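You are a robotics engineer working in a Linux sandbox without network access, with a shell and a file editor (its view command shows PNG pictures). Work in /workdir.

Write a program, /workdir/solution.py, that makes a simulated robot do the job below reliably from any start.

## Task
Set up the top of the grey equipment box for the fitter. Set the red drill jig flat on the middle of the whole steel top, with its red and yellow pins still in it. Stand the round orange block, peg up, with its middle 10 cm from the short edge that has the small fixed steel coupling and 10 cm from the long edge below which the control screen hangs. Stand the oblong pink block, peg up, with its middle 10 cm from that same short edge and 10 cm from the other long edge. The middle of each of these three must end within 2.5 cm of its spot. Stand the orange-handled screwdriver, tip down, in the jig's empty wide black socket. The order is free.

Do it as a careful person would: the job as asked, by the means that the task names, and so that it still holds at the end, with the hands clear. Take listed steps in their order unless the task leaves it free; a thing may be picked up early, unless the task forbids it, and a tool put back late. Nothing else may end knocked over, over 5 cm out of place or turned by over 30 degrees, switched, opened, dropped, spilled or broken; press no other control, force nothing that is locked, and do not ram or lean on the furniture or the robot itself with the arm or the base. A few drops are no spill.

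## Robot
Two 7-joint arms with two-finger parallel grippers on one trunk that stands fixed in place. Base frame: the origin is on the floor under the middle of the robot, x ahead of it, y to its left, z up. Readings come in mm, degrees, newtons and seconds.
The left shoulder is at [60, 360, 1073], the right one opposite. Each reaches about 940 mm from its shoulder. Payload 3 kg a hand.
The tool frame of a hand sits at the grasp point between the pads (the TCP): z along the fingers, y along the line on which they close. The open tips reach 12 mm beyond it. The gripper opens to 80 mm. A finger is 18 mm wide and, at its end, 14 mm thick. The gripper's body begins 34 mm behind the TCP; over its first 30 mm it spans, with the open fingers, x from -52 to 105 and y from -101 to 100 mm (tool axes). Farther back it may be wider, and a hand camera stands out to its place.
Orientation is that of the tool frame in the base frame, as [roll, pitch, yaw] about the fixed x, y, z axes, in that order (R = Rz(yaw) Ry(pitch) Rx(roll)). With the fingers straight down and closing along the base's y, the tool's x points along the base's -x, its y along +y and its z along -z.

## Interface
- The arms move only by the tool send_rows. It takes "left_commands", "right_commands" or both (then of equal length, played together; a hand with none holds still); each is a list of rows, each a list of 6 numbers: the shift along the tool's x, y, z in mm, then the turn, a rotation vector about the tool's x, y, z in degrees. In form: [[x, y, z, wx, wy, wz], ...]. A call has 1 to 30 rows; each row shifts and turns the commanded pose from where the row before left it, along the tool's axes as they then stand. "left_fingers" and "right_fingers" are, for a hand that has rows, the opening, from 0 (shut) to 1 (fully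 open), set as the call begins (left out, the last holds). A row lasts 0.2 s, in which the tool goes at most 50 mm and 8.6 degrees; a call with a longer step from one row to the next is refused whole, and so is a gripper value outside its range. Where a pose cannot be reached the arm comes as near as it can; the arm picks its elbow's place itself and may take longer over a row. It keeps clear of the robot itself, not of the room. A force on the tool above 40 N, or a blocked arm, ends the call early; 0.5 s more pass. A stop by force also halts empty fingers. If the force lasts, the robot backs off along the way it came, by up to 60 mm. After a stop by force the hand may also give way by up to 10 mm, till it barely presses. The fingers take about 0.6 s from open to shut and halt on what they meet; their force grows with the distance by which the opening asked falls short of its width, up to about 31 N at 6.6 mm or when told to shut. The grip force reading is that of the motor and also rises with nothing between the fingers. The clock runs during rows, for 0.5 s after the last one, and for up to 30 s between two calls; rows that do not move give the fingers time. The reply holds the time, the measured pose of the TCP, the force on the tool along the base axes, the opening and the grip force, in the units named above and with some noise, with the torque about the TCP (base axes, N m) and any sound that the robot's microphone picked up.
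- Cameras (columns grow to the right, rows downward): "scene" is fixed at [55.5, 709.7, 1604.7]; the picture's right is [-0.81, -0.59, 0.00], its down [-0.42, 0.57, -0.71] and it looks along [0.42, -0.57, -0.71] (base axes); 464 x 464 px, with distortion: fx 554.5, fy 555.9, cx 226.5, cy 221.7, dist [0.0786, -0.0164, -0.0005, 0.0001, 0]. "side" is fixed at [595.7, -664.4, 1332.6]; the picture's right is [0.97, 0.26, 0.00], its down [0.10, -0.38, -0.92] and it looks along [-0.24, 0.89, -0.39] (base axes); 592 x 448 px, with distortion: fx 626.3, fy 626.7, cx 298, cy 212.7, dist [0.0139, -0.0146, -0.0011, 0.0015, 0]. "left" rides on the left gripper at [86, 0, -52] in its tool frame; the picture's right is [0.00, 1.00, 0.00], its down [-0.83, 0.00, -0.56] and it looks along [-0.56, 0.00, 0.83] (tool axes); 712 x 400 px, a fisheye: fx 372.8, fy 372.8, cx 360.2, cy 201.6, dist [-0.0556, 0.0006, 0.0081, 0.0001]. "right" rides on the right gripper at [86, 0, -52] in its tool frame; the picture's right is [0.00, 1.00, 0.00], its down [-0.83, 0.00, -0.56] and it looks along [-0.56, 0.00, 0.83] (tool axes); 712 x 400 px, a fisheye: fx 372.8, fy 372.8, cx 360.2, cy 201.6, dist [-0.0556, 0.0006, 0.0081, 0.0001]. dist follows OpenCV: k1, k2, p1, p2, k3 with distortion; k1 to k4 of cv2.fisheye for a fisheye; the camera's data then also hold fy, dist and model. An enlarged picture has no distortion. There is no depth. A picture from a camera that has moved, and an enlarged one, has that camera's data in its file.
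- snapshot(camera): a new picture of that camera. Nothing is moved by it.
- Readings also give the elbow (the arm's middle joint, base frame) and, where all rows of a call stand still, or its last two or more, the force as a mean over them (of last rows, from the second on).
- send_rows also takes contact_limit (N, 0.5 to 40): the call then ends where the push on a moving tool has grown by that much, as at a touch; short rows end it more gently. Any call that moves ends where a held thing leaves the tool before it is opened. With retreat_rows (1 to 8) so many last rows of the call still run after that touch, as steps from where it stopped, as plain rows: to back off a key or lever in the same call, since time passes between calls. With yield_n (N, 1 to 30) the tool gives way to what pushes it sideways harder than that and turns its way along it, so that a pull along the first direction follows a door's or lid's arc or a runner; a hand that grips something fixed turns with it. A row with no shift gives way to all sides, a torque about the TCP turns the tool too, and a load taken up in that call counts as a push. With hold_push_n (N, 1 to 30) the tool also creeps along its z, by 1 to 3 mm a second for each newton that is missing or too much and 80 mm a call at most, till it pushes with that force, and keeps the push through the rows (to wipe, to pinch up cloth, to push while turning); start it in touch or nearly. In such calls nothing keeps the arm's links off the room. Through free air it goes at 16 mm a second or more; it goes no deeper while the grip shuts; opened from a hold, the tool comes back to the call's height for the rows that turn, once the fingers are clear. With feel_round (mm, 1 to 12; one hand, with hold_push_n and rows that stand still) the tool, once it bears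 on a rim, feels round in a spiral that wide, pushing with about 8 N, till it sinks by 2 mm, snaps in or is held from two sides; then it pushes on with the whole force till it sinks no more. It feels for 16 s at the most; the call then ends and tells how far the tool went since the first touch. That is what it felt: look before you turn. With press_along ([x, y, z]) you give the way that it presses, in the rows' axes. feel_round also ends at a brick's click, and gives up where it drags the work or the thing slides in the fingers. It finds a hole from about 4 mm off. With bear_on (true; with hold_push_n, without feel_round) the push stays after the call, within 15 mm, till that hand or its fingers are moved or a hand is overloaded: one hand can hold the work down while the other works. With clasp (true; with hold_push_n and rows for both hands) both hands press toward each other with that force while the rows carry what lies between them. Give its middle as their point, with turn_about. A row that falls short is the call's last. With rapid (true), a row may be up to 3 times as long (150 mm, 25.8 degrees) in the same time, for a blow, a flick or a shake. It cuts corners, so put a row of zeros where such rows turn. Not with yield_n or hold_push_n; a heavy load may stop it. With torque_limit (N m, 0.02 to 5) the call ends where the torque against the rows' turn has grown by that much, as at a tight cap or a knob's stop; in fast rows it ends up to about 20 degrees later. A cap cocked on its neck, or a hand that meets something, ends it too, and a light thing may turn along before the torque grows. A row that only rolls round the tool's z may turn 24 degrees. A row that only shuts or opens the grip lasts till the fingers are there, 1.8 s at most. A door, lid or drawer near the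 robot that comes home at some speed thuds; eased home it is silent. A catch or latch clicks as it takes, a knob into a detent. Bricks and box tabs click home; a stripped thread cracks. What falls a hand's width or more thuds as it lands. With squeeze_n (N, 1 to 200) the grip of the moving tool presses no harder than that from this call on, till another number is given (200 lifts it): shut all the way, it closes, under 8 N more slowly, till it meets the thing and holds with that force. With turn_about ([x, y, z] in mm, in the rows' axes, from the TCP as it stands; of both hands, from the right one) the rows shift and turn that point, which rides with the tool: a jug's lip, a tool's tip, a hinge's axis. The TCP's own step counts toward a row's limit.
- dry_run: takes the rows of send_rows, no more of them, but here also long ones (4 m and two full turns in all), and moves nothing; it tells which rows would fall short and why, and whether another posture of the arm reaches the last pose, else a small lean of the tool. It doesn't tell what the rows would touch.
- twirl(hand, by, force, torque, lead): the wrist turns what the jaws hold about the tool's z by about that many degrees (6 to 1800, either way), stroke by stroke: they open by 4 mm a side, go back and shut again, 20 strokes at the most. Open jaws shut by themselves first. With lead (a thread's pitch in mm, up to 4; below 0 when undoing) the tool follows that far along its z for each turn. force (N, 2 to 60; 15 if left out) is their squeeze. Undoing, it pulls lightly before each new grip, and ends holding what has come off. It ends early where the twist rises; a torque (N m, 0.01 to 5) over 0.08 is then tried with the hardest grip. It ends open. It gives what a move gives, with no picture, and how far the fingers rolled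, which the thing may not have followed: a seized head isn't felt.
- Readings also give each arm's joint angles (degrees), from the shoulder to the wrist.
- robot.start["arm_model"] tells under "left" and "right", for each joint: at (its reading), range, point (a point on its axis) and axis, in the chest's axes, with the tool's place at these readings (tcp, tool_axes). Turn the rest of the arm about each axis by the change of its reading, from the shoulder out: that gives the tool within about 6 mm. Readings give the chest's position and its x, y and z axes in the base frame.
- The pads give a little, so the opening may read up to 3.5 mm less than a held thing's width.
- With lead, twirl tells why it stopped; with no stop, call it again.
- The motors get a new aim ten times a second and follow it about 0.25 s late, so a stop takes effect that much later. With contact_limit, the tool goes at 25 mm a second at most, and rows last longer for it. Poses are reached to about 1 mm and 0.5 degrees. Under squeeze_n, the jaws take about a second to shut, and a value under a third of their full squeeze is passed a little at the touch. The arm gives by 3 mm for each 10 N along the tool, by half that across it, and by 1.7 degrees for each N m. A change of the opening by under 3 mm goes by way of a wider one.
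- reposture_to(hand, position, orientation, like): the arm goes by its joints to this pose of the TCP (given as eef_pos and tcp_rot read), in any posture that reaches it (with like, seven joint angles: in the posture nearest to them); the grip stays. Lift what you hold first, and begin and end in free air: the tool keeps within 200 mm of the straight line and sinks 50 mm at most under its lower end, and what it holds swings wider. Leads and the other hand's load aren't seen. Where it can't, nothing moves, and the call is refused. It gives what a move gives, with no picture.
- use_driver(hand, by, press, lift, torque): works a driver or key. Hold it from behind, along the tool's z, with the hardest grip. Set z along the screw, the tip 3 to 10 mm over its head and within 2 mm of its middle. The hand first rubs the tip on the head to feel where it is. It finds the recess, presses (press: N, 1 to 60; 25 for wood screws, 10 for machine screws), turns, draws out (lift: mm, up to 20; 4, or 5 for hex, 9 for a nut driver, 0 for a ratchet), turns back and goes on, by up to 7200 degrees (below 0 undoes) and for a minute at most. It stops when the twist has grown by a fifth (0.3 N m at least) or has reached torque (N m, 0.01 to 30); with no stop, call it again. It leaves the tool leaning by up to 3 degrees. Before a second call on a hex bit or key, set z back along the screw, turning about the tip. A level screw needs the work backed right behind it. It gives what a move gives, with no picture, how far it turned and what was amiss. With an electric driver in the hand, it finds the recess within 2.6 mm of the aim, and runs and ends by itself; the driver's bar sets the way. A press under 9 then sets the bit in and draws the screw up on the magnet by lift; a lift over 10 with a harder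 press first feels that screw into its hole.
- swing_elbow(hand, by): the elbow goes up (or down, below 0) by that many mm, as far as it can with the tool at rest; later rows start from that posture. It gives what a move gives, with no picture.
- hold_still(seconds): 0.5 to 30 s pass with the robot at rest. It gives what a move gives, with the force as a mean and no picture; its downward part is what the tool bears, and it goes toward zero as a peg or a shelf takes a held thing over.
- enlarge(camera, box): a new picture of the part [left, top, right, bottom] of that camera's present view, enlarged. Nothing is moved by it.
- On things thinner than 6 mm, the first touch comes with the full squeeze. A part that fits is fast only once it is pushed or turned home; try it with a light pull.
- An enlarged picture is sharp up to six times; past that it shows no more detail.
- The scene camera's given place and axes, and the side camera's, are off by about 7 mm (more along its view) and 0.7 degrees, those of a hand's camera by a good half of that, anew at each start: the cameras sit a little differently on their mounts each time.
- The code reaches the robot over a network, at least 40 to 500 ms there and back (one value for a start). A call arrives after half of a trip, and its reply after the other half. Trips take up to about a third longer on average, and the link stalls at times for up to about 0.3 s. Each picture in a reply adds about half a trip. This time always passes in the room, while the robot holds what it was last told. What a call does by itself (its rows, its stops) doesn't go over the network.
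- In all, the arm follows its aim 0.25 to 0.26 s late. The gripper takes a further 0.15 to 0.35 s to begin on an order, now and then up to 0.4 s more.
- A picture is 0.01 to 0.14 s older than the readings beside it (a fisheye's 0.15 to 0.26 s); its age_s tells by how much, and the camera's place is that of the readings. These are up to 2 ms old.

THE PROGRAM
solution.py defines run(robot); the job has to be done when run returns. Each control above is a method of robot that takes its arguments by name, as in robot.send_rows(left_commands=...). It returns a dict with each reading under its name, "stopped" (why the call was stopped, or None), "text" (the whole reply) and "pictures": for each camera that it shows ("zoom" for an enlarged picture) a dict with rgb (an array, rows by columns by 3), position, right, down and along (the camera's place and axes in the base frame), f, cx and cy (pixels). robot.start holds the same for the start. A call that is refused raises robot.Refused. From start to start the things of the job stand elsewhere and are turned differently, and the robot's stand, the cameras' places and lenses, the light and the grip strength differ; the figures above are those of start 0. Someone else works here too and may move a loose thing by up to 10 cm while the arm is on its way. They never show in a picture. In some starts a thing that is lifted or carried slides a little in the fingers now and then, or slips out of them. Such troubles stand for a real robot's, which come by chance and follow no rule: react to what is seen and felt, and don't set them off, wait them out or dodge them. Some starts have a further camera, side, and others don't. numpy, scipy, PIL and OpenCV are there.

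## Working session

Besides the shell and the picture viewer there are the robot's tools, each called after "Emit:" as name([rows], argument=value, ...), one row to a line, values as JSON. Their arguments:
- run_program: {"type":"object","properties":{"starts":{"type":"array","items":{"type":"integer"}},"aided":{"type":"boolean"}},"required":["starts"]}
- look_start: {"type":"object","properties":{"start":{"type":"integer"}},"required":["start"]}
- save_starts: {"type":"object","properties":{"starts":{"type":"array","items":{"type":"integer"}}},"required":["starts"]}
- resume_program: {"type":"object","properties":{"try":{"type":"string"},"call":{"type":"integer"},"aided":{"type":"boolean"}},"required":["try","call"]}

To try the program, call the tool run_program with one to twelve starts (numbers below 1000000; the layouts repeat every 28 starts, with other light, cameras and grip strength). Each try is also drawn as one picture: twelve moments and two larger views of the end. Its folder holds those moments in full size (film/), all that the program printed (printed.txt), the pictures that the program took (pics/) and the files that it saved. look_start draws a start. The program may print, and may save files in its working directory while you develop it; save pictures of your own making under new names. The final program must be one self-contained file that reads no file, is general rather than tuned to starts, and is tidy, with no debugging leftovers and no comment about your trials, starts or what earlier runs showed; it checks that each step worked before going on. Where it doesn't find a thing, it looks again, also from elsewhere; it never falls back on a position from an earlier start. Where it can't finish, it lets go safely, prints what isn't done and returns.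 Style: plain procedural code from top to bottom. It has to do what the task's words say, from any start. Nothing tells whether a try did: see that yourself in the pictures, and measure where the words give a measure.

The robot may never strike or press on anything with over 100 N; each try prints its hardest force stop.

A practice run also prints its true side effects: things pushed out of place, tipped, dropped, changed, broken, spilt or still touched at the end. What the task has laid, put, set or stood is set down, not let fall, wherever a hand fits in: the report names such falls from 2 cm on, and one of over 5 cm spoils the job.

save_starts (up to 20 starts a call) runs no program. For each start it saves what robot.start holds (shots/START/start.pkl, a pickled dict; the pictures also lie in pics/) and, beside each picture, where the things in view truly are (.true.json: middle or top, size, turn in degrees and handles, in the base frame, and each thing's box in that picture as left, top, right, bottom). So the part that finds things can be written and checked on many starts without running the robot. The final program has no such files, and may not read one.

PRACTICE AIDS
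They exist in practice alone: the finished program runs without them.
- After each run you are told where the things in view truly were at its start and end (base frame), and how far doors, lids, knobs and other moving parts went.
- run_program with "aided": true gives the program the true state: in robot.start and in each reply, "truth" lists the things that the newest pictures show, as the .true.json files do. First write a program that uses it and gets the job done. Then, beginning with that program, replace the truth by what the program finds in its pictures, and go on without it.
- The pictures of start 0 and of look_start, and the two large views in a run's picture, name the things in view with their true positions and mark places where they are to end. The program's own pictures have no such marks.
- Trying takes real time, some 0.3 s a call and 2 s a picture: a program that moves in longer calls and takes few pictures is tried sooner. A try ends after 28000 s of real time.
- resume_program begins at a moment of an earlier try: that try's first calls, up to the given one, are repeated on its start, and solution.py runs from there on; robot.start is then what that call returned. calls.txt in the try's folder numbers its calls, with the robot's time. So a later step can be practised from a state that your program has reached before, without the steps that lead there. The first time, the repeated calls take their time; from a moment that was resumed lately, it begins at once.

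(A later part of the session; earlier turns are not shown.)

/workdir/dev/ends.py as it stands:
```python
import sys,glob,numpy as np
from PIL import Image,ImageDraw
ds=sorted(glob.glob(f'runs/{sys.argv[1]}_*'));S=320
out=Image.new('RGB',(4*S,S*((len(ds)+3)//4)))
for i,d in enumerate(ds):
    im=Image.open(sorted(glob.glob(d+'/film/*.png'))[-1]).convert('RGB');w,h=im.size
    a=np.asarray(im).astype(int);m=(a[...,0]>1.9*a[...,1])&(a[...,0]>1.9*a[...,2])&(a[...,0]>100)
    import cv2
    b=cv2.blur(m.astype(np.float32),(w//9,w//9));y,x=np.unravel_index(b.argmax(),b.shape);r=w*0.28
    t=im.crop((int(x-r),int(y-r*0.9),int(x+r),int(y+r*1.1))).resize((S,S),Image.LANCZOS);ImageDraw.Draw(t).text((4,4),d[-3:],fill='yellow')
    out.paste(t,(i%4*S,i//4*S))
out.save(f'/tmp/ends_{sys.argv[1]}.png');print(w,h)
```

Emit:
run_program(starts=[504,521,525,527,506,509,511,514,516,519,529,531])

```text
start 504: the program ran to its end; ended at 309 s after 175 calls; force stops 0; side effects: none; picture: runs/046_start504/film.png
truly, at the start (base frame, mm): drill jig middle [369.0, 110.0, 887.0], turned 180.0 degrees; equipment box top top [479.0, 210.0, 866.0], turned -180.0 degrees; round locating nest middle [653.0, -110.0, 907.0], turned 180.0 degrees; oblong locating nest middle [314.0, -115.0, 907.0], turned -179.0 degrees; torque driver middle [629.0, 160.0, 879.0], turned 180.0 degrees; jig's bush socket top [369.0, 45.0, 867.0], turned 180.0 degrees; coupling dust cap middle [483.0, 465.0, 909.0], turned -180.0 degrees; sealed kit pack middle [488.0, -105.0, 906.0], turned -179.0 degrees; sealed kit pack middle [490.0, -105.0, 879.0], turned -180.0 degrees; red locating pin middle [369.0, 175.0, 919.0], turned 180.0 degrees; yellow locating pin middle [369.0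, 110.0, 911.0], turned 180.0 degrees; emergency stop button middle [346.0, 527.0, 749.0], slid to 0.0 (shut 0.0, open 6.0); antenna middle [480.0, 517.0, 700.0], turned to 0.0 degrees (shut 0.0, open 180.0); pendant stop button middle [722.0, 280.0, 803.0], slid to 0.0 (shut 0.0, open 5.0)
truly, at the end (base frame, mm): drill jig middle [480.0, 159.0, 887.0], turned 180.0 degrees; equipment box top top [479.0, 210.0, 866.0], turned -180.0 degrees; round locating nest middle [603.0, 402.0, 907.0], turned 180.0 degrees; oblong locating nest middle [352.0, 404.0, 907.0], turned 120.0 degrees; torque driver middle [479.0, 106.0, 949.0], turned -173.0 degrees; jig's bush socket top [480.0, 94.0, 867.0], turned 180.0 degrees; coupling dust cap middle [483.0, 465.0, 909.0], turned -180.0 degrees
truly, parts that move: emergency stop button slides from 0 (shut) to 6 (open) mm: 0 at the start, 0 to 0 on the way, 0 at the end; antenna turns from 0 (shut) to 180 (open) degrees: 0 at the start, 0 to 0 on the way, 0 at the end; pendant stop button slides from 0 (shut) to 5 (open) mm: 0 at the start, 0 to 0 on the way, 0 at the end; pendant power switch turns from 0 (shut) to 90 (open) degrees: 90 at the start, 90 to 90 on the way, 90 at the end; blue reset button slides from 0 (shut) to 3 (open) mm: -0 at the start, -0 to -0 on the way, -0 at the end; equipment box door turns from 0 (shut) to 110 (open) degrees: 0 at the start, 0 to 0 on the way, 0 at the end
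Done: all four things are in their places.

start 521: the program ran to its end; ended at 388 s after 199 calls; force stops 0; side effects: none; picture: runs/046_start521/film.png
truly, at the start (base frame, mm): drill jig middle [714.0, -17.0, 887.0], turned 0.0 degrees; equipment box top top [604.0, -117.0, 866.0], turned 0.0 degrees; round locating nest middle [430.0, 203.0, 907.0], turned 0.0 degrees; oblong locating nest middle [769.0, 208.0, 907.0], turned 1.0 degrees; torque driver middle [454.0, -67.0, 879.0], turned 0.0 degrees; jig's bush socket top [714.0, 48.0, 867.0], turned 0.0 degrees; sealed kit pack middle [595.0, 198.0, 906.0], turned 1.0 degrees; coupling dust cap middle [600.0, -372.0, 909.0], turned 0.0 degrees; sealed kit pack middle [593.0, 198.0, 879.0], turned 0.0 degrees; red locating pin middle [714.0, -82.0, 919.0], turned 0.0 degrees; yellow locating pin middle [714.0, -17.0, 911.0], turned 0.0 degrees; pendant stop button middle [361.0, -187.0, 803.0], slid to 0.0 (shut 0.0, open 5.0)
truly, at the end (base frame, mm): drill jig middle [605.0, -64.0, 887.0], turned -1.0 degrees; equipment box top top [604.0, -117.0, 866.0], turned 0.0 degrees; round locating nest middle [479.0, -309.0, 907.0], turned 0.0 degrees; oblong locating nest middle [727.0, -309.0, 907.0], turned 2.0 degrees; torque driver middle [606.0, 8.0, 951.0], turned 0.0 degrees; jig's bush socket top [606.0, 1.0, 867.0], turned -1.0 degrees; coupling dust cap middle [600.0, -372.0, 909.0], turned 0.0 degrees; sealed kit pack middle [595.0, 198.0, 906.0], turned 1.0 degrees
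truly, parts that move: pendant stop button slides from 0 (shut) to 5 (open) mm: 0 at the start, 0 to 0 on the way, 0 at the end; pendant power switch turns from 0 (shut) to 90 (open) degrees: 90 at the start, 90 to 90 on the way, 90 at the end; equipment box isolator turns from 0 (shut) to 90 (open) degrees: 90 at the start, 90 to 90 on the way, 90 at the end; equipment box door turns from 0 (shut) to 110 (open) degrees: 0 at the start, 0 to 0 on the way, 0 at the end; antenna turns from 0 (shut) to 180 (open) degrees: 0 at the start, 0 to 0 on the way, 0 at the end
Done: all four things are in their places.

start 525: the program ran to its end; ended at 411 s after 198 calls; force stops 0; side effects: none; picture: runs/046_start525/film.png
truly, at the start (base frame, mm): drill jig middle [614.0, -27.0, 887.0], turned 0.0 degrees; equipment box top top [504.0, -127.0, 866.0], turned 0.0 degrees; round locating nest middle [330.0, 193.0, 907.0], turned 0.0 degrees; oblong locating nest middle [669.0, 198.0, 907.0], turned 1.0 degrees; torque driver middle [354.0, -77.0, 879.0], turned 0.0 degrees; jig's bush socket top [614.0, 38.0, 867.0], turned 0.0 degrees; sealed kit pack middle [495.0, 188.0, 906.0], turned 1.0 degrees; coupling dust cap middle [500.0, -382.0, 909.0], turned 0.0 degrees; sealed kit pack middle [493.0, 188.0, 879.0], turned 0.0 degrees; yellow locating pin middle [614.0, -27.0, 911.0], turned 0.0 degrees; red locating pin middle [614.0, -92.0, 919.0], turned 0.0 degrees
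truly, at the end (base frame, mm): drill jig middle [504.0, -77.0, 887.0], turned -1.0 degrees; equipment box top top [504.0, -127.0, 866.0], turned 0.0 degrees; round locating nest middle [379.0, -321.0, 907.0], turned 0.0 degrees; oblong locating nest middle [629.0, -322.0, 907.0], turned 1.0 degrees; torque driver middle [506.0, -16.0, 951.0], turned 0.0 degrees; jig's bush socket top [506.0, -12.0, 867.0], turned -1.0 degrees; coupling dust cap middle [500.0, -382.0, 909.0], turned 0.0 degrees; sealed kit pack middle [495.0, 188.0, 906.0], turned 1.0 degrees; sealed kit pack middle [493.0, 188.0, 879.0], turned 0.0 degrees
truly, parts that move: pendant power switch turns from 0 (shut) to 90 (open) degrees: 90 at the start, 90 to 90 on the way, 90 at the end; pendant stop button slides from 0 (shut) to 5 (open) mm: 0 at the start, 0 to 0 on the way, 0 at the end; emergency stop button slides from 0 (shut) to 6 (open) mm: 0 at the start, 0 to 0 on the way, 0 at the end; equipment box isolator turns from 0 (shut) to 90 (open) degrees: 90 at the start, 90 to 90 on the way, 90 at the end; equipment box door turns from 0 (shut) to 110 (open) degrees: 0 at the start, 0 to 0 on the way, 0 at the end; antenna turns from 0 (shut) to 180 (open) degrees: 0 at the start, 0 to 0 on the way, 0 at the end
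Done: all four things are in their places.

start 527: the program ran to its end; ended at 388 s after 218 calls; force stops 0; side effects: none; picture: runs/046_start527/film.png
truly, at the start (base frame, mm): drill jig middle [862.0, 140.0, 887.0], turned 0.0 degrees; equipment box top top [752.0, 40.0, 866.0], turned 0.0 degrees; round locating nest middle [578.0, 360.0, 907.0], turned 0.0 degrees; oblong locating nest middle [917.0, 365.0, 907.0], turned 1.0 degrees; torque driver middle [602.0, 90.0, 879.0], turned 0.0 degrees; jig's bush socket top [862.0, 205.0, 867.0], turned 0.0 degrees; coupling dust cap middle [748.0, -215.0, 909.0], turned 0.0 degrees; pendant power switch middle [509.0, 150.0, 795.0], turned to 90.0 degrees (shut 0.0, open 90.0); sealed kit pack middle [743.0, 355.0, 906.0], turned 1.0 degrees; sealed kit pack middle [741.0, 355.0, 879.0], turned 0.0 degrees; pendant stop button middle [509.0, -30.0, 803.0], slid to 0.0 (shut 0.0, open 5.0)
truly, at the end (base frame, mm): drill jig middle [751.0, 95.0, 887.0], turned -4.0 degrees; equipment box top top [752.0, 40.0, 866.0], turned 0.0 degrees; round locating nest middle [625.0, -152.0, 907.0], turned 0.0 degrees; oblong locating nest middle [877.0, -153.0, 907.0], turned 0.0 degrees; torque driver middle [749.0, 149.0, 949.0], turned 1.0 degrees; jig's bush socket top [755.0, 160.0, 867.0], turned -4.0 degrees
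truly, parts that move: pendant power switch turns from 0 (shut) to 90 (open) degrees: 90 at the start, 90 to 90 on the way, 90 at the end; pendant stop button slides from 0 (shut) to 5 (open) mm: 0 at the start, 0 to 0 on the way, 0 at the end; equipment box isolator turns from 0 (shut) to 90 (open) degrees: 90 at the start, 90 to 90 on the way, 90 at the end; antenna turns from 0 (shut) to 180 (open) degrees: 0 at the start, 0 to 0 on the way, 0 at the end; emergency stop button slides from 0 (shut) to 6 (open) mm: 0 at the start, 0 to 0 on the way, 0 at the end; equipment box door turns from 0 (shut) to 110 (open) degrees: 0 at the start, 0 to 0 on the way, 0 at the end
Done: all four things are in their places.

start 506: the program ran to its end; ended at 301 s after 175 calls; force stops 0; side effects: none; picture: runs/046_start506/film.png
truly, at the start (base frame, mm): drill jig middle [664.0, 77.0, 887.0], turned 0.0 degrees; equipment box top top [554.0, -23.0, 866.0], turned 0.0 degrees; round locating nest middle [380.0, 297.0, 907.0], turned 0.0 degrees; oblong locating nest middle [719.0, 302.0, 907.0], turned 1.0 degrees; torque driver middle [404.0, 27.0, 879.0], turned 0.0 degrees; jig's bush socket top [664.0, 142.0, 867.0], turned 0.0 degrees; coupling dust cap middle [550.0, -278.0, 909.0], turned 0.0 degrees; sealed kit pack middle [545.0, 292.0, 906.0], turned 1.0 degrees; sealed kit pack middle [543.0, 292.0, 879.0], turned 0.0 degrees; red locating pin middle [664.0, 12.0, 919.0], turned 0.0 degrees; yellow locating pin middle [664.0, 77.0, 911.0], turned 0.0 degrees; emergency stop button middle [687.0, -340.0, 749.0], slid to 0.0 (shut 0.0, open 6.0)
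truly, at the end (base frame, mm): drill jig middle [553.0, 30.0, 887.0], turned 0.0 degrees; equipment box top top [554.0, -23.0, 866.0], turned 0.0 degrees; round locating nest middle [426.0, -217.0, 907.0], turned 0.0 degrees; oblong locating nest middle [680.0, -216.0, 907.0], turned -29.0 degrees; torque driver middle [552.0, 94.0, 951.0], turned -40.0 degrees; jig's bush socket top [553.0, 95.0, 867.0], turned 0.0 degrees; coupling dust cap middle [550.0, -278.0, 909.0], turned 0.0 degrees; sealed kit pack middle [545.0, 292.0, 906.0], turned 1.0 degrees; sealed kit pack middle [543.0, 292.0, 879.0], turned 0.0 degrees
truly, parts that move: emergency stop button slides from 0 (shut) to 6 (open) mm: 0 at the start, 0 to 0 on the way, 0 at the end; pendant power switch turns from 0 (shut) to 90 (open) degrees: 90 at the start, 90 to 90 on the way, 90 at the end; pendant stop button slides from 0 (shut) to 5 (open) mm: 0 at the start, 0 to 0 on the way, 0 at the end; equipment box isolator turns from 0 (shut) to 90 (open) degrees: 90 at the start, 90 to 90 on the way, 90 at the end; equipment box door turns from 0 (shut) to 110 (open) degrees: 0 at the start, 0 to 0 on the way, 0 at the end; antenna turns from 0 (shut) to 180 (open) degrees: 0 at the start, 0 to 0 on the way, 0 at the end; blue reset button slides from 0 (shut) to 3 (open) mm: -0 at the start, -0 to -0 on the way, -0 at the end
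Done: all four things are in their places.

start 509: the program ran to its end; ended at 307 s after 186 calls; force stops 0; side effects: none; picture: runs/046_start509/film.png
truly, at the start (base frame, mm): drill jig middle [728.0, 140.0, 887.0], turned 0.0 degrees; equipment box top top [618.0, 40.0, 866.0], turned 0.0 degrees; round locating nest middle [444.0, 360.0, 907.0], turned 0.0 degrees; oblong locating nest middle [783.0, 365.0, 907.0], turned 1.0 degrees; torque driver middle [468.0, 90.0, 879.0], turned 0.0 degrees; jig's bush socket top [728.0, 205.0, 867.0], turned 0.0 degrees; coupling dust cap middle [614.0, -215.0, 909.0], turned 0.0 degrees; red locating pin middle [728.0, 75.0, 919.0], turned 0.0 degrees; sealed kit pack middle [609.0, 355.0, 906.0], turned 1.0 degrees; yellow locating pin middle [728.0, 140.0, 911.0], turned 0.0 degrees; sealed kit pack middle [607.0, 355.0, 879.0], turned 0.0 degrees; pendant stop button middle [375.0, -30.0, 803.0], slid to 0.0 (shut 0.0, open 5.0); pendant power switch middle [375.0, 150.0, 795.0], turned to 90.0 degrees (shut 0.0, open 90.0)
truly, at the end (base frame, mm): drill jig middle [619.0, 91.0, 887.0], turned -1.0 degrees; equipment box top top [618.0, 40.0, 866.0], turned 0.0 degrees; round locating nest middle [491.0, -154.0, 907.0], turned 0.0 degrees; oblong locating nest middle [746.0, -155.0, 907.0], turned -28.0 degrees; torque driver middle [621.0, 156.0, 951.0], turned 0.0 degrees; jig's bush socket top [619.0, 156.0, 867.0], turned -1.0 degrees; coupling dust cap middle [614.0, -215.0, 909.0], turned 0.0 degrees; sealed kit pack middle [609.0, 355.0, 906.0], turned 1.0 degrees
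truly, parts that move: pendant stop button slides from 0 (shut) to 5 (open) mm: 0 at the start, 0 to 0 on the way, 0 at the end; pendant power switch turns from 0 (shut) to 90 (open) degrees: 90 at the start, 90 to 90 on the way, 90 at the end; antenna turns from 0 (shut) to 180 (open) degrees: 0 at the start, 0 to 0 on the way, 0 at the end; emergency stop button slides from 0 (shut) to 6 (open) mm: 0 at the start, 0 to 0 on the way, 0 at the end; blue reset button slides from 0 (shut) to 3 (open) mm: -0 at the start, -0 to -0 on the way, -0 at the end; equipment box isolator turns from 0 (shut) to 90 (open) degrees: 90 at the start, 90 to 90 on the way, 90 at the end; equipment box door turns from 0 (shut) to 110 (open) degrees: 0 at the start, 0 to 0 on the way, 0 at the end
Done: all four things are in their places.

start 511: the program ran to its end; ended at 351 s after 175 calls; force stops 0; side effects: none; picture: runs/046_start511/film.png
truly, at the start (base frame, mm): drill jig middle [599.0, 140.0, 887.0], turned 0.0 degrees; equipment box top top [489.0, 40.0, 866.0], turned 0.0 degrees; round locating nest middle [315.0, 360.0, 907.0], turned 0.0 degrees; oblong locating nest middle [654.0, 365.0, 907.0], turned 1.0 degrees; torque driver middle [339.0, 90.0, 879.0], turned 0.0 degrees; jig's bush socket top [599.0, 205.0, 867.0], turned 0.0 degrees; sealed kit pack middle [480.0, 355.0, 906.0], turned 1.0 degrees; coupling dust cap middle [485.0, -215.0, 909.0], turned 0.0 degrees; sealed kit pack middle [478.0, 355.0, 879.0], turned 0.0 degrees; red locating pin middle [599.0, 75.0, 919.0], turned 0.0 degrees; yellow locating pin middle [599.0, 140.0, 911.0], turned 0.0 degrees; emergency stop button middle [622.0, -277.0, 749.0], slid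 to 0.0 (shut 0.0, open 6.0)
truly, at the end (base frame, mm): drill jig middle [490.0, 90.0, 887.0], turned -1.0 degrees; equipment box top top [489.0, 40.0, 866.0], turned 0.0 degrees; round locating nest middle [363.0, -155.0, 907.0], turned 0.0 degrees; oblong locating nest middle [615.0, -154.0, 907.0], turned 2.0 degrees; torque driver middle [503.0, 159.0, 949.0], turned 83.0 degrees; jig's bush socket top [491.0, 155.0, 867.0], turned -1.0 degrees; coupling dust cap middle [485.0, -215.0, 909.0], turned 0.0 degrees; sealed kit pack middle [480.0, 355.0, 906.0], turned 1.0 degrees; sealed kit pack middle [478.0, 355.0, 879.0], turned 0.0 degrees
truly, parts that move: emergency stop button slides from 0 (shut) to 6 (open) mm: 0 at the start, 0 to 0 on the way, 0 at the end; pendant power switch turns from 0 (shut) to 90 (open) degrees: 90 at the start, 90 to 90 on the way, 90 at the end; pendant stop button slides from 0 (shut) to 5 (open) mm: 0 at the start, 0 to 0 on the way, 0 at the end; antenna turns from 0 (shut) to 180 (open) degrees: 0 at the start, 0 to 0 on the way, 0 at the end; blue reset button slides from 0 (shut) to 3 (open) mm: -0 at the start, -0 to -0 on the way, -0 at the end; equipment box isolator turns from 0 (shut) to 90 (open) degrees: 90 at the start, 90 to 90 on the way, 90 at the end; equipment box door turns from 0 (shut) to 110 (open) degrees: 0 at the start, 0 to 0 on the way, 0 at the end
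Done: all four things are in their places.

start 514: the program ran to its end; ended at 373 s after 199 calls; force stops 0; side effects: none; picture: runs/046_start514/film.png
truly, at the start (base frame, mm): drill jig middle [664.0, 106.0, 887.0], turned 0.0 degrees; equipment box top top [554.0, 6.0, 866.0], turned 0.0 degrees; round locating nest middle [380.0, 326.0, 907.0], turned 0.0 degrees; oblong locating nest middle [719.0, 331.0, 907.0], turned 1.0 degrees; torque driver middle [404.0, 56.0, 879.0], turned 0.0 degrees; jig's bush socket top [664.0, 171.0, 867.0], turned 0.0 degrees; sealed kit pack middle [545.0, 321.0, 906.0], turned 1.0 degrees; coupling dust cap middle [550.0, -249.0, 909.0], turned 0.0 degrees; sealed kit pack middle [543.0, 321.0, 879.0], turned 0.0 degrees; yellow locating pin middle [664.0, 106.0, 911.0], turned 0.0 degrees; red locating pin middle [664.0, 41.0, 919.0], turned 0.0 degrees
truly, at the end (base frame, mm): drill jig middle [555.0, 60.0, 887.0], turned -5.0 degrees; equipment box top top [554.0, 6.0, 866.0], turned 0.0 degrees; round locating nest middle [428.0, -186.0, 907.0], turned 0.0 degrees; oblong locating nest middle [679.0, -185.0, 907.0], turned -28.0 degrees; torque driver middle [562.0, 125.0, 951.0], turned 35.0 degrees; jig's bush socket top [560.0, 124.0, 867.0], turned -5.0 degrees; coupling dust cap middle [550.0, -249.0, 909.0], turned 0.0 degrees; sealed kit pack middle [545.0, 321.0, 906.0], turned 1.0 degrees; sealed kit pack middle [543.0, 321.0, 879.0], turned 0.0 degrees
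truly, parts that move: pendant power switch turns from 0 (shut) to 90 (open) degrees: 90 at the start, 90 to 90 on the way, 90 at the end; pendant stop button slides from 0 (shut) to 5 (open) mm: 0 at the start, 0 to 0 on the way, 0 at the end; antenna turns from 0 (shut) to 180 (open) degrees: 0 at the start, 0 to 0 on the way, 0 at the end; emergency stop button slides from 0 (shut) to 6 (open) mm: 0 at the start, 0 to 0 on the way, 0 at the end; blue reset button slides from 0 (shut) to 3 (open) mm: -0 at the start, -0 to -0 on the way, -0 at the end; equipment box isolator turns from 0 (shut) to 90 (open) degrees: 90 at the start, 90 to 90 on the way, 90 at the end; equipment box door turns from 0 (shut) to 110 (open) degrees: 0 at the start, 0 to 0 on the way, 0 at the end
Done: all four things are in their places.

start 516: the program ran to its end; ended at 381 s after 226 calls; force stops 0; side effects: none; picture: runs/046_start516/film.png
truly, at the start (base frame, mm): drill jig middle [664.0, 266.0, 887.0], turned 0.0 degrees; equipment box top top [554.0, 166.0, 866.0], turned 0.0 degrees; round locating nest middle [380.0, 486.0, 907.0], turned 0.0 degrees; oblong locating nest middle [719.0, 491.0, 907.0], turned 1.0 degrees; torque driver middle [404.0, 216.0, 879.0], turned 0.0 degrees; jig's bush socket top [664.0, 331.0, 867.0], turned 0.0 degrees; sealed kit pack middle [545.0, 481.0, 906.0], turned 1.0 degrees; coupling dust cap middle [550.0, -89.0, 909.0], turned 0.0 degrees; sealed kit pack middle [543.0, 481.0, 879.0], turned 0.0 degrees; red locating pin middle [664.0, 201.0, 919.0], turned 0.0 degrees; pendant power switch middle [311.0, 276.0, 795.0], turned to 90.0 degrees (shut 0.0, open 90.0); yellow locating pin middle [664.0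, 266.0, 911.0], turned 0.0 degrees; pendant stop button middle [311.0, 96.0, 803.0], slid to 0.0 (shut 0.0, open 5.0)
truly, at the end (base frame, mm): drill jig middle [555.0, 216.0, 887.0], turned -2.0 degrees; equipment box top top [554.0, 166.0, 866.0], turned 0.0 degrees; round locating nest middle [428.0, -30.0, 907.0], turned -2.0 degrees; oblong locating nest middle [679.0, -29.0, 907.0], turned 1.0 degrees; torque driver middle [559.0, 280.0, 951.0], turned 80.0 degrees; jig's bush socket top [557.0, 281.0, 867.0], turned -2.0 degrees; sealed kit pack middle [545.0, 481.0, 906.0], turned 1.0 degrees; sealed kit pack middle [543.0, 481.0, 879.0], turned 0.0 degrees
truly, parts that move: pendant power switch turns from 0 (shut) to 90 (open) degrees: 90 at the start, 90 to 90 on the way, 90 at the end; pendant stop button slides from 0 (shut) to 5 (open) mm: 0 at the start, 0 to 0 on the way, 0 at the end; equipment box isolator turns from 0 (shut) to 90 (open) degrees: 90 at the start, 90 to 90 on the way, 90 at the end; antenna turns from 0 (shut) to 180 (open) degrees: 0 at the start, 0 to 0 on the way, 0 at the end; emergency stop button slides from 0 (shut) to 6 (open) mm: 0 at the start, 0 to 0 on the way, 0 at the end; blue reset button slides from 0 (shut) to 3 (open) mm: -0 at the start, -0 to -0 on the way, -0 at the end; equipment box door turns from 0 (shut) to 110 (open) degrees: 0 at the start, 0 to 0 on the way, 0 at the end
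Done: all four things are in their places.

start 519: the program ran to its end; ended at 990 s after 715 calls; force stops 0; side effects: none; picture: runs/046_start519/film.png
truly, at the start (base frame, mm): drill jig middle [664.0, 220.0, 887.0], turned 0.0 degrees; equipment box top top [554.0, 120.0, 866.0], turned 0.0 degrees; round locating nest middle [380.0, 440.0, 907.0], turned 0.0 degrees; oblong locating nest middle [719.0, 445.0, 907.0], turned 1.0 degrees; torque driver middle [404.0, 170.0, 879.0], turned 0.0 degrees; jig's bush socket top [664.0, 285.0, 867.0], turned 0.0 degrees; coupling dust cap middle [550.0, -135.0, 909.0], turned 0.0 degrees; sealed kit pack middle [545.0, 435.0, 906.0], turned 1.0 degrees; red locating pin middle [664.0, 155.0, 919.0], turned 0.0 degrees; sealed kit pack middle [543.0, 435.0, 879.0], turned 0.0 degrees; yellow locating pin middle [664.0, 220.0, 911.0], turned 0.0 degrees; pendant power switch middle [311.0, 230.0, 795.0], turned to 90.0 degrees (shut 0.0, open 90.0); pendant stop button middle [311.0, 50.0, 803.0], slid to 0.0 (shut 0.0, open 5.0)
truly, at the end (base frame, mm): drill jig middle [554.0, 175.0, 887.0], turned 1.0 degrees; equipment box top top [554.0, 120.0, 866.0], turned 0.0 degrees; round locating nest middle [427.0, -69.0, 907.0], turned 0.0 degrees; oblong locating nest middle [681.0, -72.0, 907.0], turned 1.0 degrees; torque driver middle [554.0, 238.0, 951.0], turned 0.0 degrees; jig's bush socket top [553.0, 239.0, 867.0], turned 1.0 degrees; sealed kit pack middle [545.0, 435.0, 906.0], turned 1.0 degrees; sealed kit pack middle [543.0, 435.0, 879.0], turned 0.0 degrees
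truly, parts that move: pendant power switch turns from 0 (shut) to 90 (open) degrees: 90 at the start, 90 to 90 on the way, 90 at the end; pendant stop button slides from 0 (shut) to 5 (open) mm: 0 at the start, 0 to 0 on the way, 0 at the end; equipment box isolator turns from 0 (shut) to 90 (open) degrees: 90 at the start, 90 to 90 on the way, 90 at the end; antenna turns from 0 (shut) to 180 (open) degrees: 0 at the start, 0 to 0 on the way, 0 at the end; emergency stop button slides from 0 (shut) to 6 (open) mm: 0 at the start, 0 to 0 on the way, 0 at the end; blue reset button slides from 0 (shut) to 3 (open) mm: -0 at the start, -0 to -0 on the way, -0 at the end; equipment box door turns from 0 (shut) to 110 (open) degrees: 0 at the start, 0 to 0 on the way, 0 at the end
Done: all four things are in their places.

start 529: the program ran to its end; ended at 345 s after 217 calls; force stops 0; side effects: none; picture: runs/046_start529/film.png
truly, at the start (base frame, mm): drill jig middle [617.0, 140.0, 887.0], turned 0.0 degrees; equipment box top top [507.0, 40.0, 866.0], turned 0.0 degrees; round locating nest middle [333.0, 360.0, 907.0], turned 0.0 degrees; oblong locating nest middle [672.0, 365.0, 907.0], turned 1.0 degrees; torque driver middle [357.0, 90.0, 879.0], turned 0.0 degrees; jig's bush socket top [617.0, 205.0, 867.0], turned 0.0 degrees; coupling dust cap middle [503.0, -215.0, 909.0], turned 0.0 degrees; sealed kit pack middle [498.0, 355.0, 906.0], turned 1.0 degrees; red locating pin middle [617.0, 75.0, 919.0], turned 0.0 degrees; sealed kit pack middle [496.0, 355.0, 879.0], turned 0.0 degrees; yellow locating pin middle [617.0, 140.0, 911.0], turned 0.0 degrees; emergency stop button middle [640.0, -277.0, 749.0], slid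 to 0.0 (shut 0.0, open 6.0); pendant stop button middle [264.0, -30.0, 803.0], slid to 0.0 (shut 0.0, open 5.0)
truly, at the end (base frame, mm): drill jig middle [509.0, 91.0, 887.0], turned 0.0 degrees; equipment box top top [507.0, 40.0, 866.0], turned 0.0 degrees; round locating nest middle [380.0, -153.0, 907.0], turned 0.0 degrees; oblong locating nest middle [634.0, -151.0, 907.0], turned 2.0 degrees; torque driver middle [509.0, 154.0, 951.0], turned -27.0 degrees; jig's bush socket top [509.0, 156.0, 867.0], turned 0.0 degrees; coupling dust cap middle [503.0, -215.0, 909.0], turned 0.0 degrees; sealed kit pack middle [498.0, 355.0, 906.0], turned 1.0 degrees; sealed kit pack middle [496.0, 355.0, 879.0], turned 0.0 degrees
truly, parts that move: emergency stop button slides from 0 (shut) to 6 (open) mm: 0 at the start, 0 to 0 on the way, 0 at the end; pendant stop button slides from 0 (shut) to 5 (open) mm: 0 at the start, 0 to 0 on the way, 0 at the end; pendant power switch turns from 0 (shut) to 90 (open) degrees: 90 at the start, 90 to 90 on the way, 90 at the end; antenna turns from 0 (shut) to 180 (open) degrees: 0 at the start, 0 to 0 on the way, 0 at the end; blue reset button slides from 0 (shut) to 3 (open) mm: -0 at the start, -0 to -0 on the way, -0 at the end; equipment box isolator turns from 0 (shut) to 90 (open) degrees: 90 at the start, 90 to 90 on the way, 90 at the end; equipment box door turns from 0 (shut) to 110 (open) degrees: 0 at the start, 0 to 0 on the way, 0 at the end
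Done: all four things are in their places.

start 531: the program ran to its end; ended at 291 s after 171 calls; force stops 0; side effects: none; picture: runs/046_start531/film.png
truly, at the start (base frame, mm): drill jig middle [664.0, 328.0, 887.0], turned 0.0 degrees; equipment box top top [554.0, 228.0, 866.0], turned 0.0 degrees; round locating nest middle [380.0, 548.0, 907.0], turned 0.0 degrees; oblong locating nest middle [719.0, 553.0, 907.0], turned 1.0 degrees; torque driver middle [404.0, 278.0, 879.0], turned 0.0 degrees; jig's bush socket top [664.0, 393.0, 867.0], turned 0.0 degrees; sealed kit pack middle [545.0, 543.0, 906.0], turned 1.0 degrees; coupling dust cap middle [550.0, -27.0, 909.0], turned 0.0 degrees; sealed kit pack middle [543.0, 543.0, 879.0], turned 0.0 degrees; red locating pin middle [664.0, 263.0, 919.0], turned 0.0 degrees; yellow locating pin middle [664.0, 328.0, 911.0], turned 0.0 degrees; pendant stop button middle [311.0, 158.0, 803.0], slid to 0.0 (shut 0.0, open 5.0); pendant power switch middle [311.0, 338.0, 795.0], turned to 90.0 degrees (shut 0.0, open 90.0)
truly, at the end (base frame, mm): drill jig middle [555.0, 279.0, 887.0], turned 0.0 degrees; equipment box top top [554.0, 228.0, 866.0], turned 0.0 degrees; round locating nest middle [430.0, 33.0, 907.0], turned 1.0 degrees; oblong locating nest middle [679.0, 37.0, 907.0], turned 1.0 degrees; torque driver middle [552.0, 342.0, 951.0], turned -40.0 degrees; jig's bush socket top [555.0, 344.0, 867.0], turned 0.0 degrees; sealed kit pack middle [545.0, 543.0, 906.0], turned 1.0 degrees; sealed kit pack middle [543.0, 543.0, 879.0], turned 0.0 degrees
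truly, parts that move: pendant stop button slides from 0 (shut) to 5 (open) mm: 0 at the start, 0 to 0 on the way, 0 at the end; pendant power switch turns from 0 (shut) to 90 (open) degrees: 90 at the start, 90 to 90 on the way, 90 at the end; emergency stop button slides from 0 (shut) to 6 (open) mm: 0 at the start, 0 to 0 on the way, 0 at the end; equipment box isolator turns from 0 (shut) to 90 (open) degrees: 90 at the start, 90 to 90 on the way, 90 at the end; antenna turns from 0 (shut) to 180 (open) degrees: 0 at the start, 0 to 0 on the way, 0 at the end; blue reset button slides from 0 (shut) to 3 (open) mm: -0 at the start, -0 to -0 on the way, -0 at the end; equipment box door turns from 0 (shut) to 110 (open) degrees: 0 at the start, 0 to 0 on the way, 0 at the end
Done: all four things are in their places.
```

```bash
cd /workdir && python dev/ends.py 046 && cat runs/046_start519/printed.txt | head -30; ls runs/046_start519; wc -l runs/046_start519/calls.txt; head -5 runs/046_start519/calls.txt | cut -c1-250
```

```text
640 400
Done: all four things are in their places.
calls.txt
film
film.png
pics
printed.txt
solution.py
715 runs/046_start519/calls.txt
1 3.2 s reposture_to
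2 7.4 s reposture_to
3 8.7 s hold_still
4 9.1 s snapshot
5 9.6 s snapshot
```

View /tmp/ends_046.png

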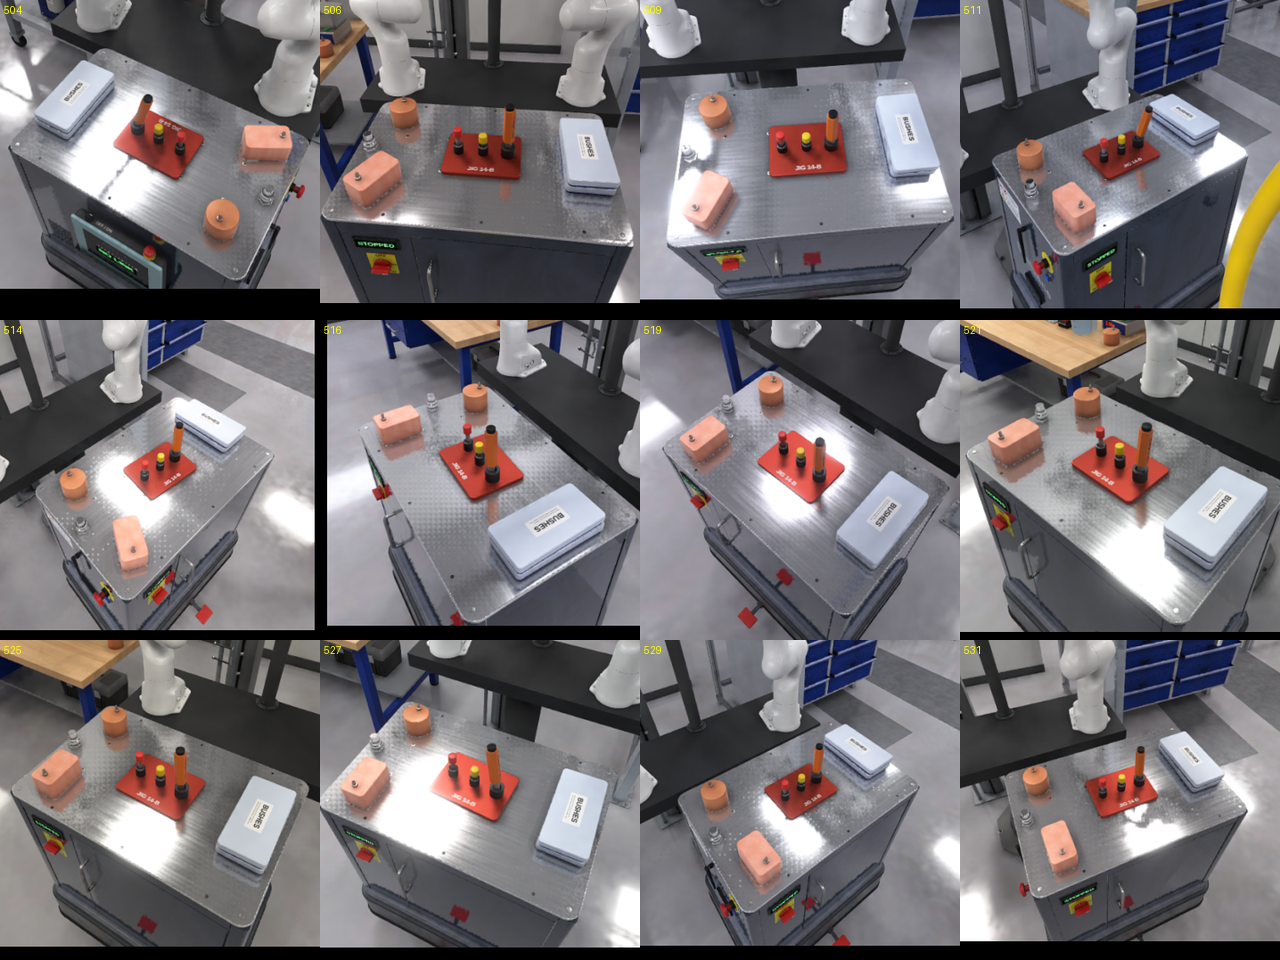

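View /workdir/runs/046_start519/film.png

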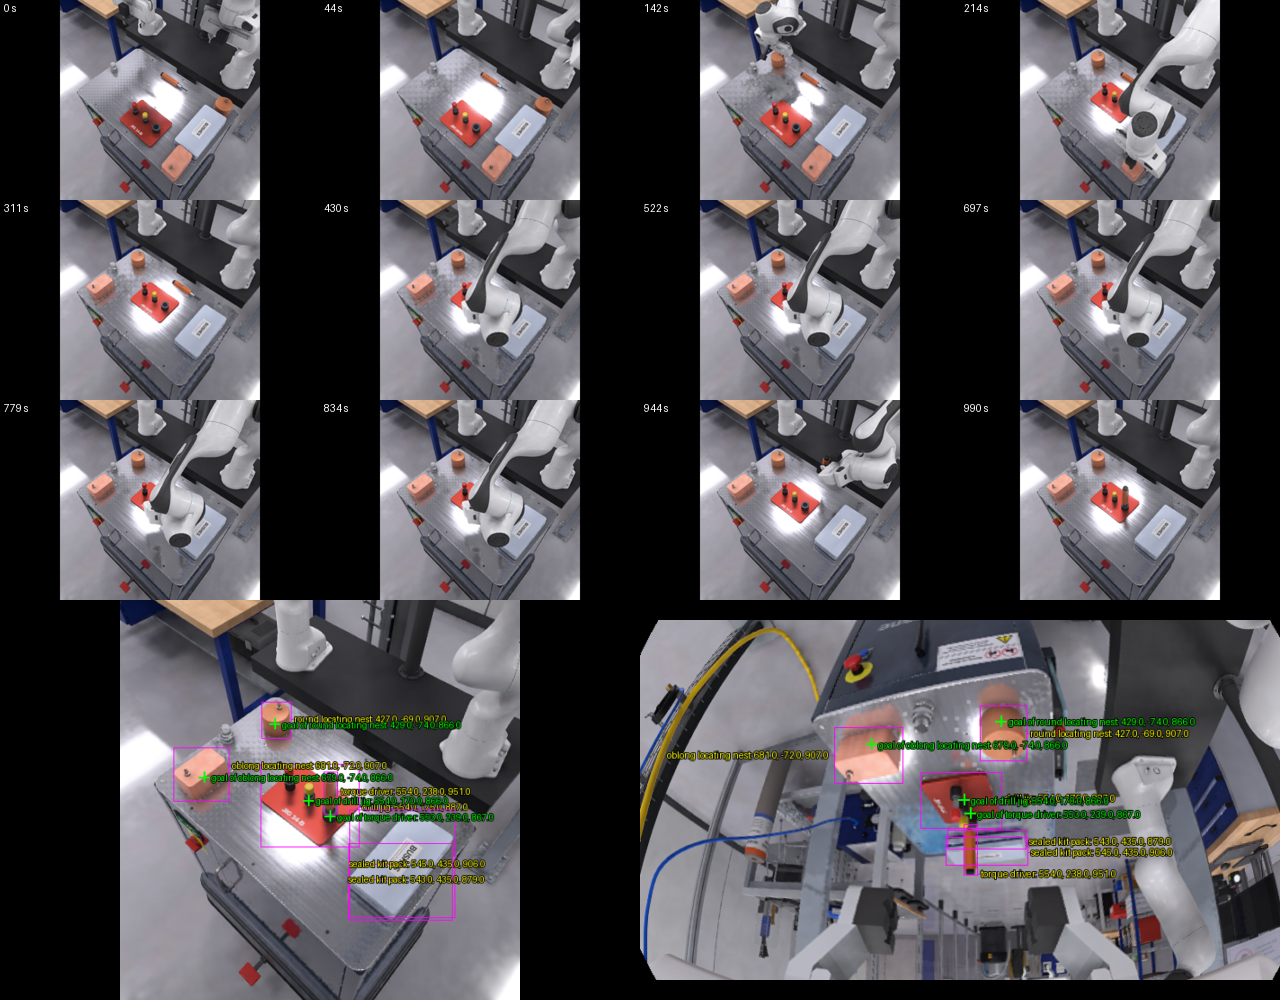

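```bash
cd /workdir && ls runs/046_start516/film runs/046_start516/pics | tr '\n' ' ' | cut -c1-1500; echo; cat dev/ends.py; awk '{print $4}' runs/046_start519/calls.txt | uniq -c | tail -80 | tr '\n' ';' | tr -s ' '
```

```text
runs/046_start516/film: 00_0s.png 01_20s.png 02_43s.png 03_87s.png 04_107s.png 05_128s.png 06_189s.png 07_227s.png 08_269s.png 09_335s.png 10_354s.png 11_381s.png  runs/046_start516/pics: 000_left.json 000_left.png 000_right.json 000_right.png 000_scene.json 000_scene.png 000_side.json 000_side.png 005_scene.json 005_scene.png 006_right.json 006_right.png 007_left.json 007_left.png 008_side.json 008_side.png 012_right.json 012_right.png 015_right.json 015_right.png 019_right.json 019_right.png 022_right.json 022_right.png 027_left.json 027_left.png 031_left.json 031_left.png 034_left.json 034_left.png 038_left.json 038_left.png 043_left.json 043_left.png 044_right.json 044_right.png 059_left.json 059_left.png 060_right.json 060_right.png 073_left.json 073_left.png 083_left.json 083_left.png 084_right.json 084_right.png 091_left.json 091_left.png 092_right.json 092_right.png 101_left.json 101_left.png 111_left.json 111_left.png 112_right.json 112_right.png 118_left.json 118_left.png 119_right.json 119_right.png 127_left.json 127_left.png 135_left.json 135_left.png 136_right.json 136_right.png 142_left.json 142_left.png 143_right.json 143_right.png 153_left.json 153_left.png 162_left.json 162_left.png 163_right.json 163_right.png 168_left.json 168_left.png 169_right.json 169_right.png 179_left.json 179_left.png 189_left.json 189_left.png 190_right.json 190_right.png 197_left.json 197_left.png 198_right.json 198_right.png 210_scene.json 210_scene.png 211_zoom.json 211_zoom.png 2

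import sys,glob,numpy as np
from PIL import Image,ImageDraw
ds=sorted(glob.glob(f'runs/{sys.argv[1]}_*'));S=320
out=Image.new('RGB',(4*S,S*((len(ds)+3)//4)))
for i,d in enumerate(ds):
    im=Image.open(sorted(glob.glob(d+'/film/*.png'))[-1]).convert('RGB');w,h=im.size
    a=np.asarray(im).astype(int);m=(a[...,0]>1.9*a[...,1])&(a[...,0]>1.9*a[...,2])&(a[...,0]>100)
    import cv2
    b=cv2.blur(m.astype(np.float32),(w//9,w//9));y,x=np.unravel_index(b.argmax(),b.shape);r=w*0.28
    t=im.crop((int(x-r),int(y-r*0.9),int(x+r),int(y+r*1.1))).resize((S,S),Image.LANCZOS);ImageDraw.Draw(t).text((4,4),d[-3:],fill='yellow')
    out.paste(t,(i%4*S,i//4*S))
out.save(f'/tmp/ends_{sys.argv[1]}.png');print(w,h)
 1 snapshot; 1 enlarge; 2 snapshot; 1 enlarge; 29 send_rows; 1 hold_still; 1 snapshot; 1 enlarge; 1 snapshot; 1 enlarge; 2 snapshot; 1 enlarge; 47 send_rows; 1 hold_still; 1 snapshot; 1 enlarge; 1 snapshot; 1 enlarge; 2 snapshot; 1 enlarge; 8 send_rows; 1 hold_still; 1 snapshot; 1 enlarge; 1 snapshot; 1 enlarge; 2 snapshot; 1 enlarge; 5 send_rows; 1 hold_still; 1 snapshot; 1 enlarge; 1 snapshot; 1 enlarge; 2 snapshot; 1 enlarge; 30 send_rows; 1 hold_still; 1 snapshot; 1 enlarge; 1 snapshot; 1 enlarge; 2 snapshot; 1 enlarge; 50 send_rows; 1 hold_still; 2 snapshot; 1 send_rows; 1 hold_still; 2 snapshot; 9 send_rows; 1 hold_still; 1 snapshot; 1 enlarge; 1 snapshot; 1 enlarge; 2 snapshot; 1 enlarge; 1 send_rows; 1 hold_still; 1 snapshot; 1 enlarge; 1 snapshot; 1 enlarge; 2 snapshot; 1 enlarge; 1 send_rows; 1 hold_still; 1 snapshot; 1 enlarge; 1 snapshot; 1 enlarge; 2 snapshot; 1 enlarge; 12 send_rows; 1 reposture_to; 1 hold_still; 4 snapshot; 1 hold_still; 2 snapshot;
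```

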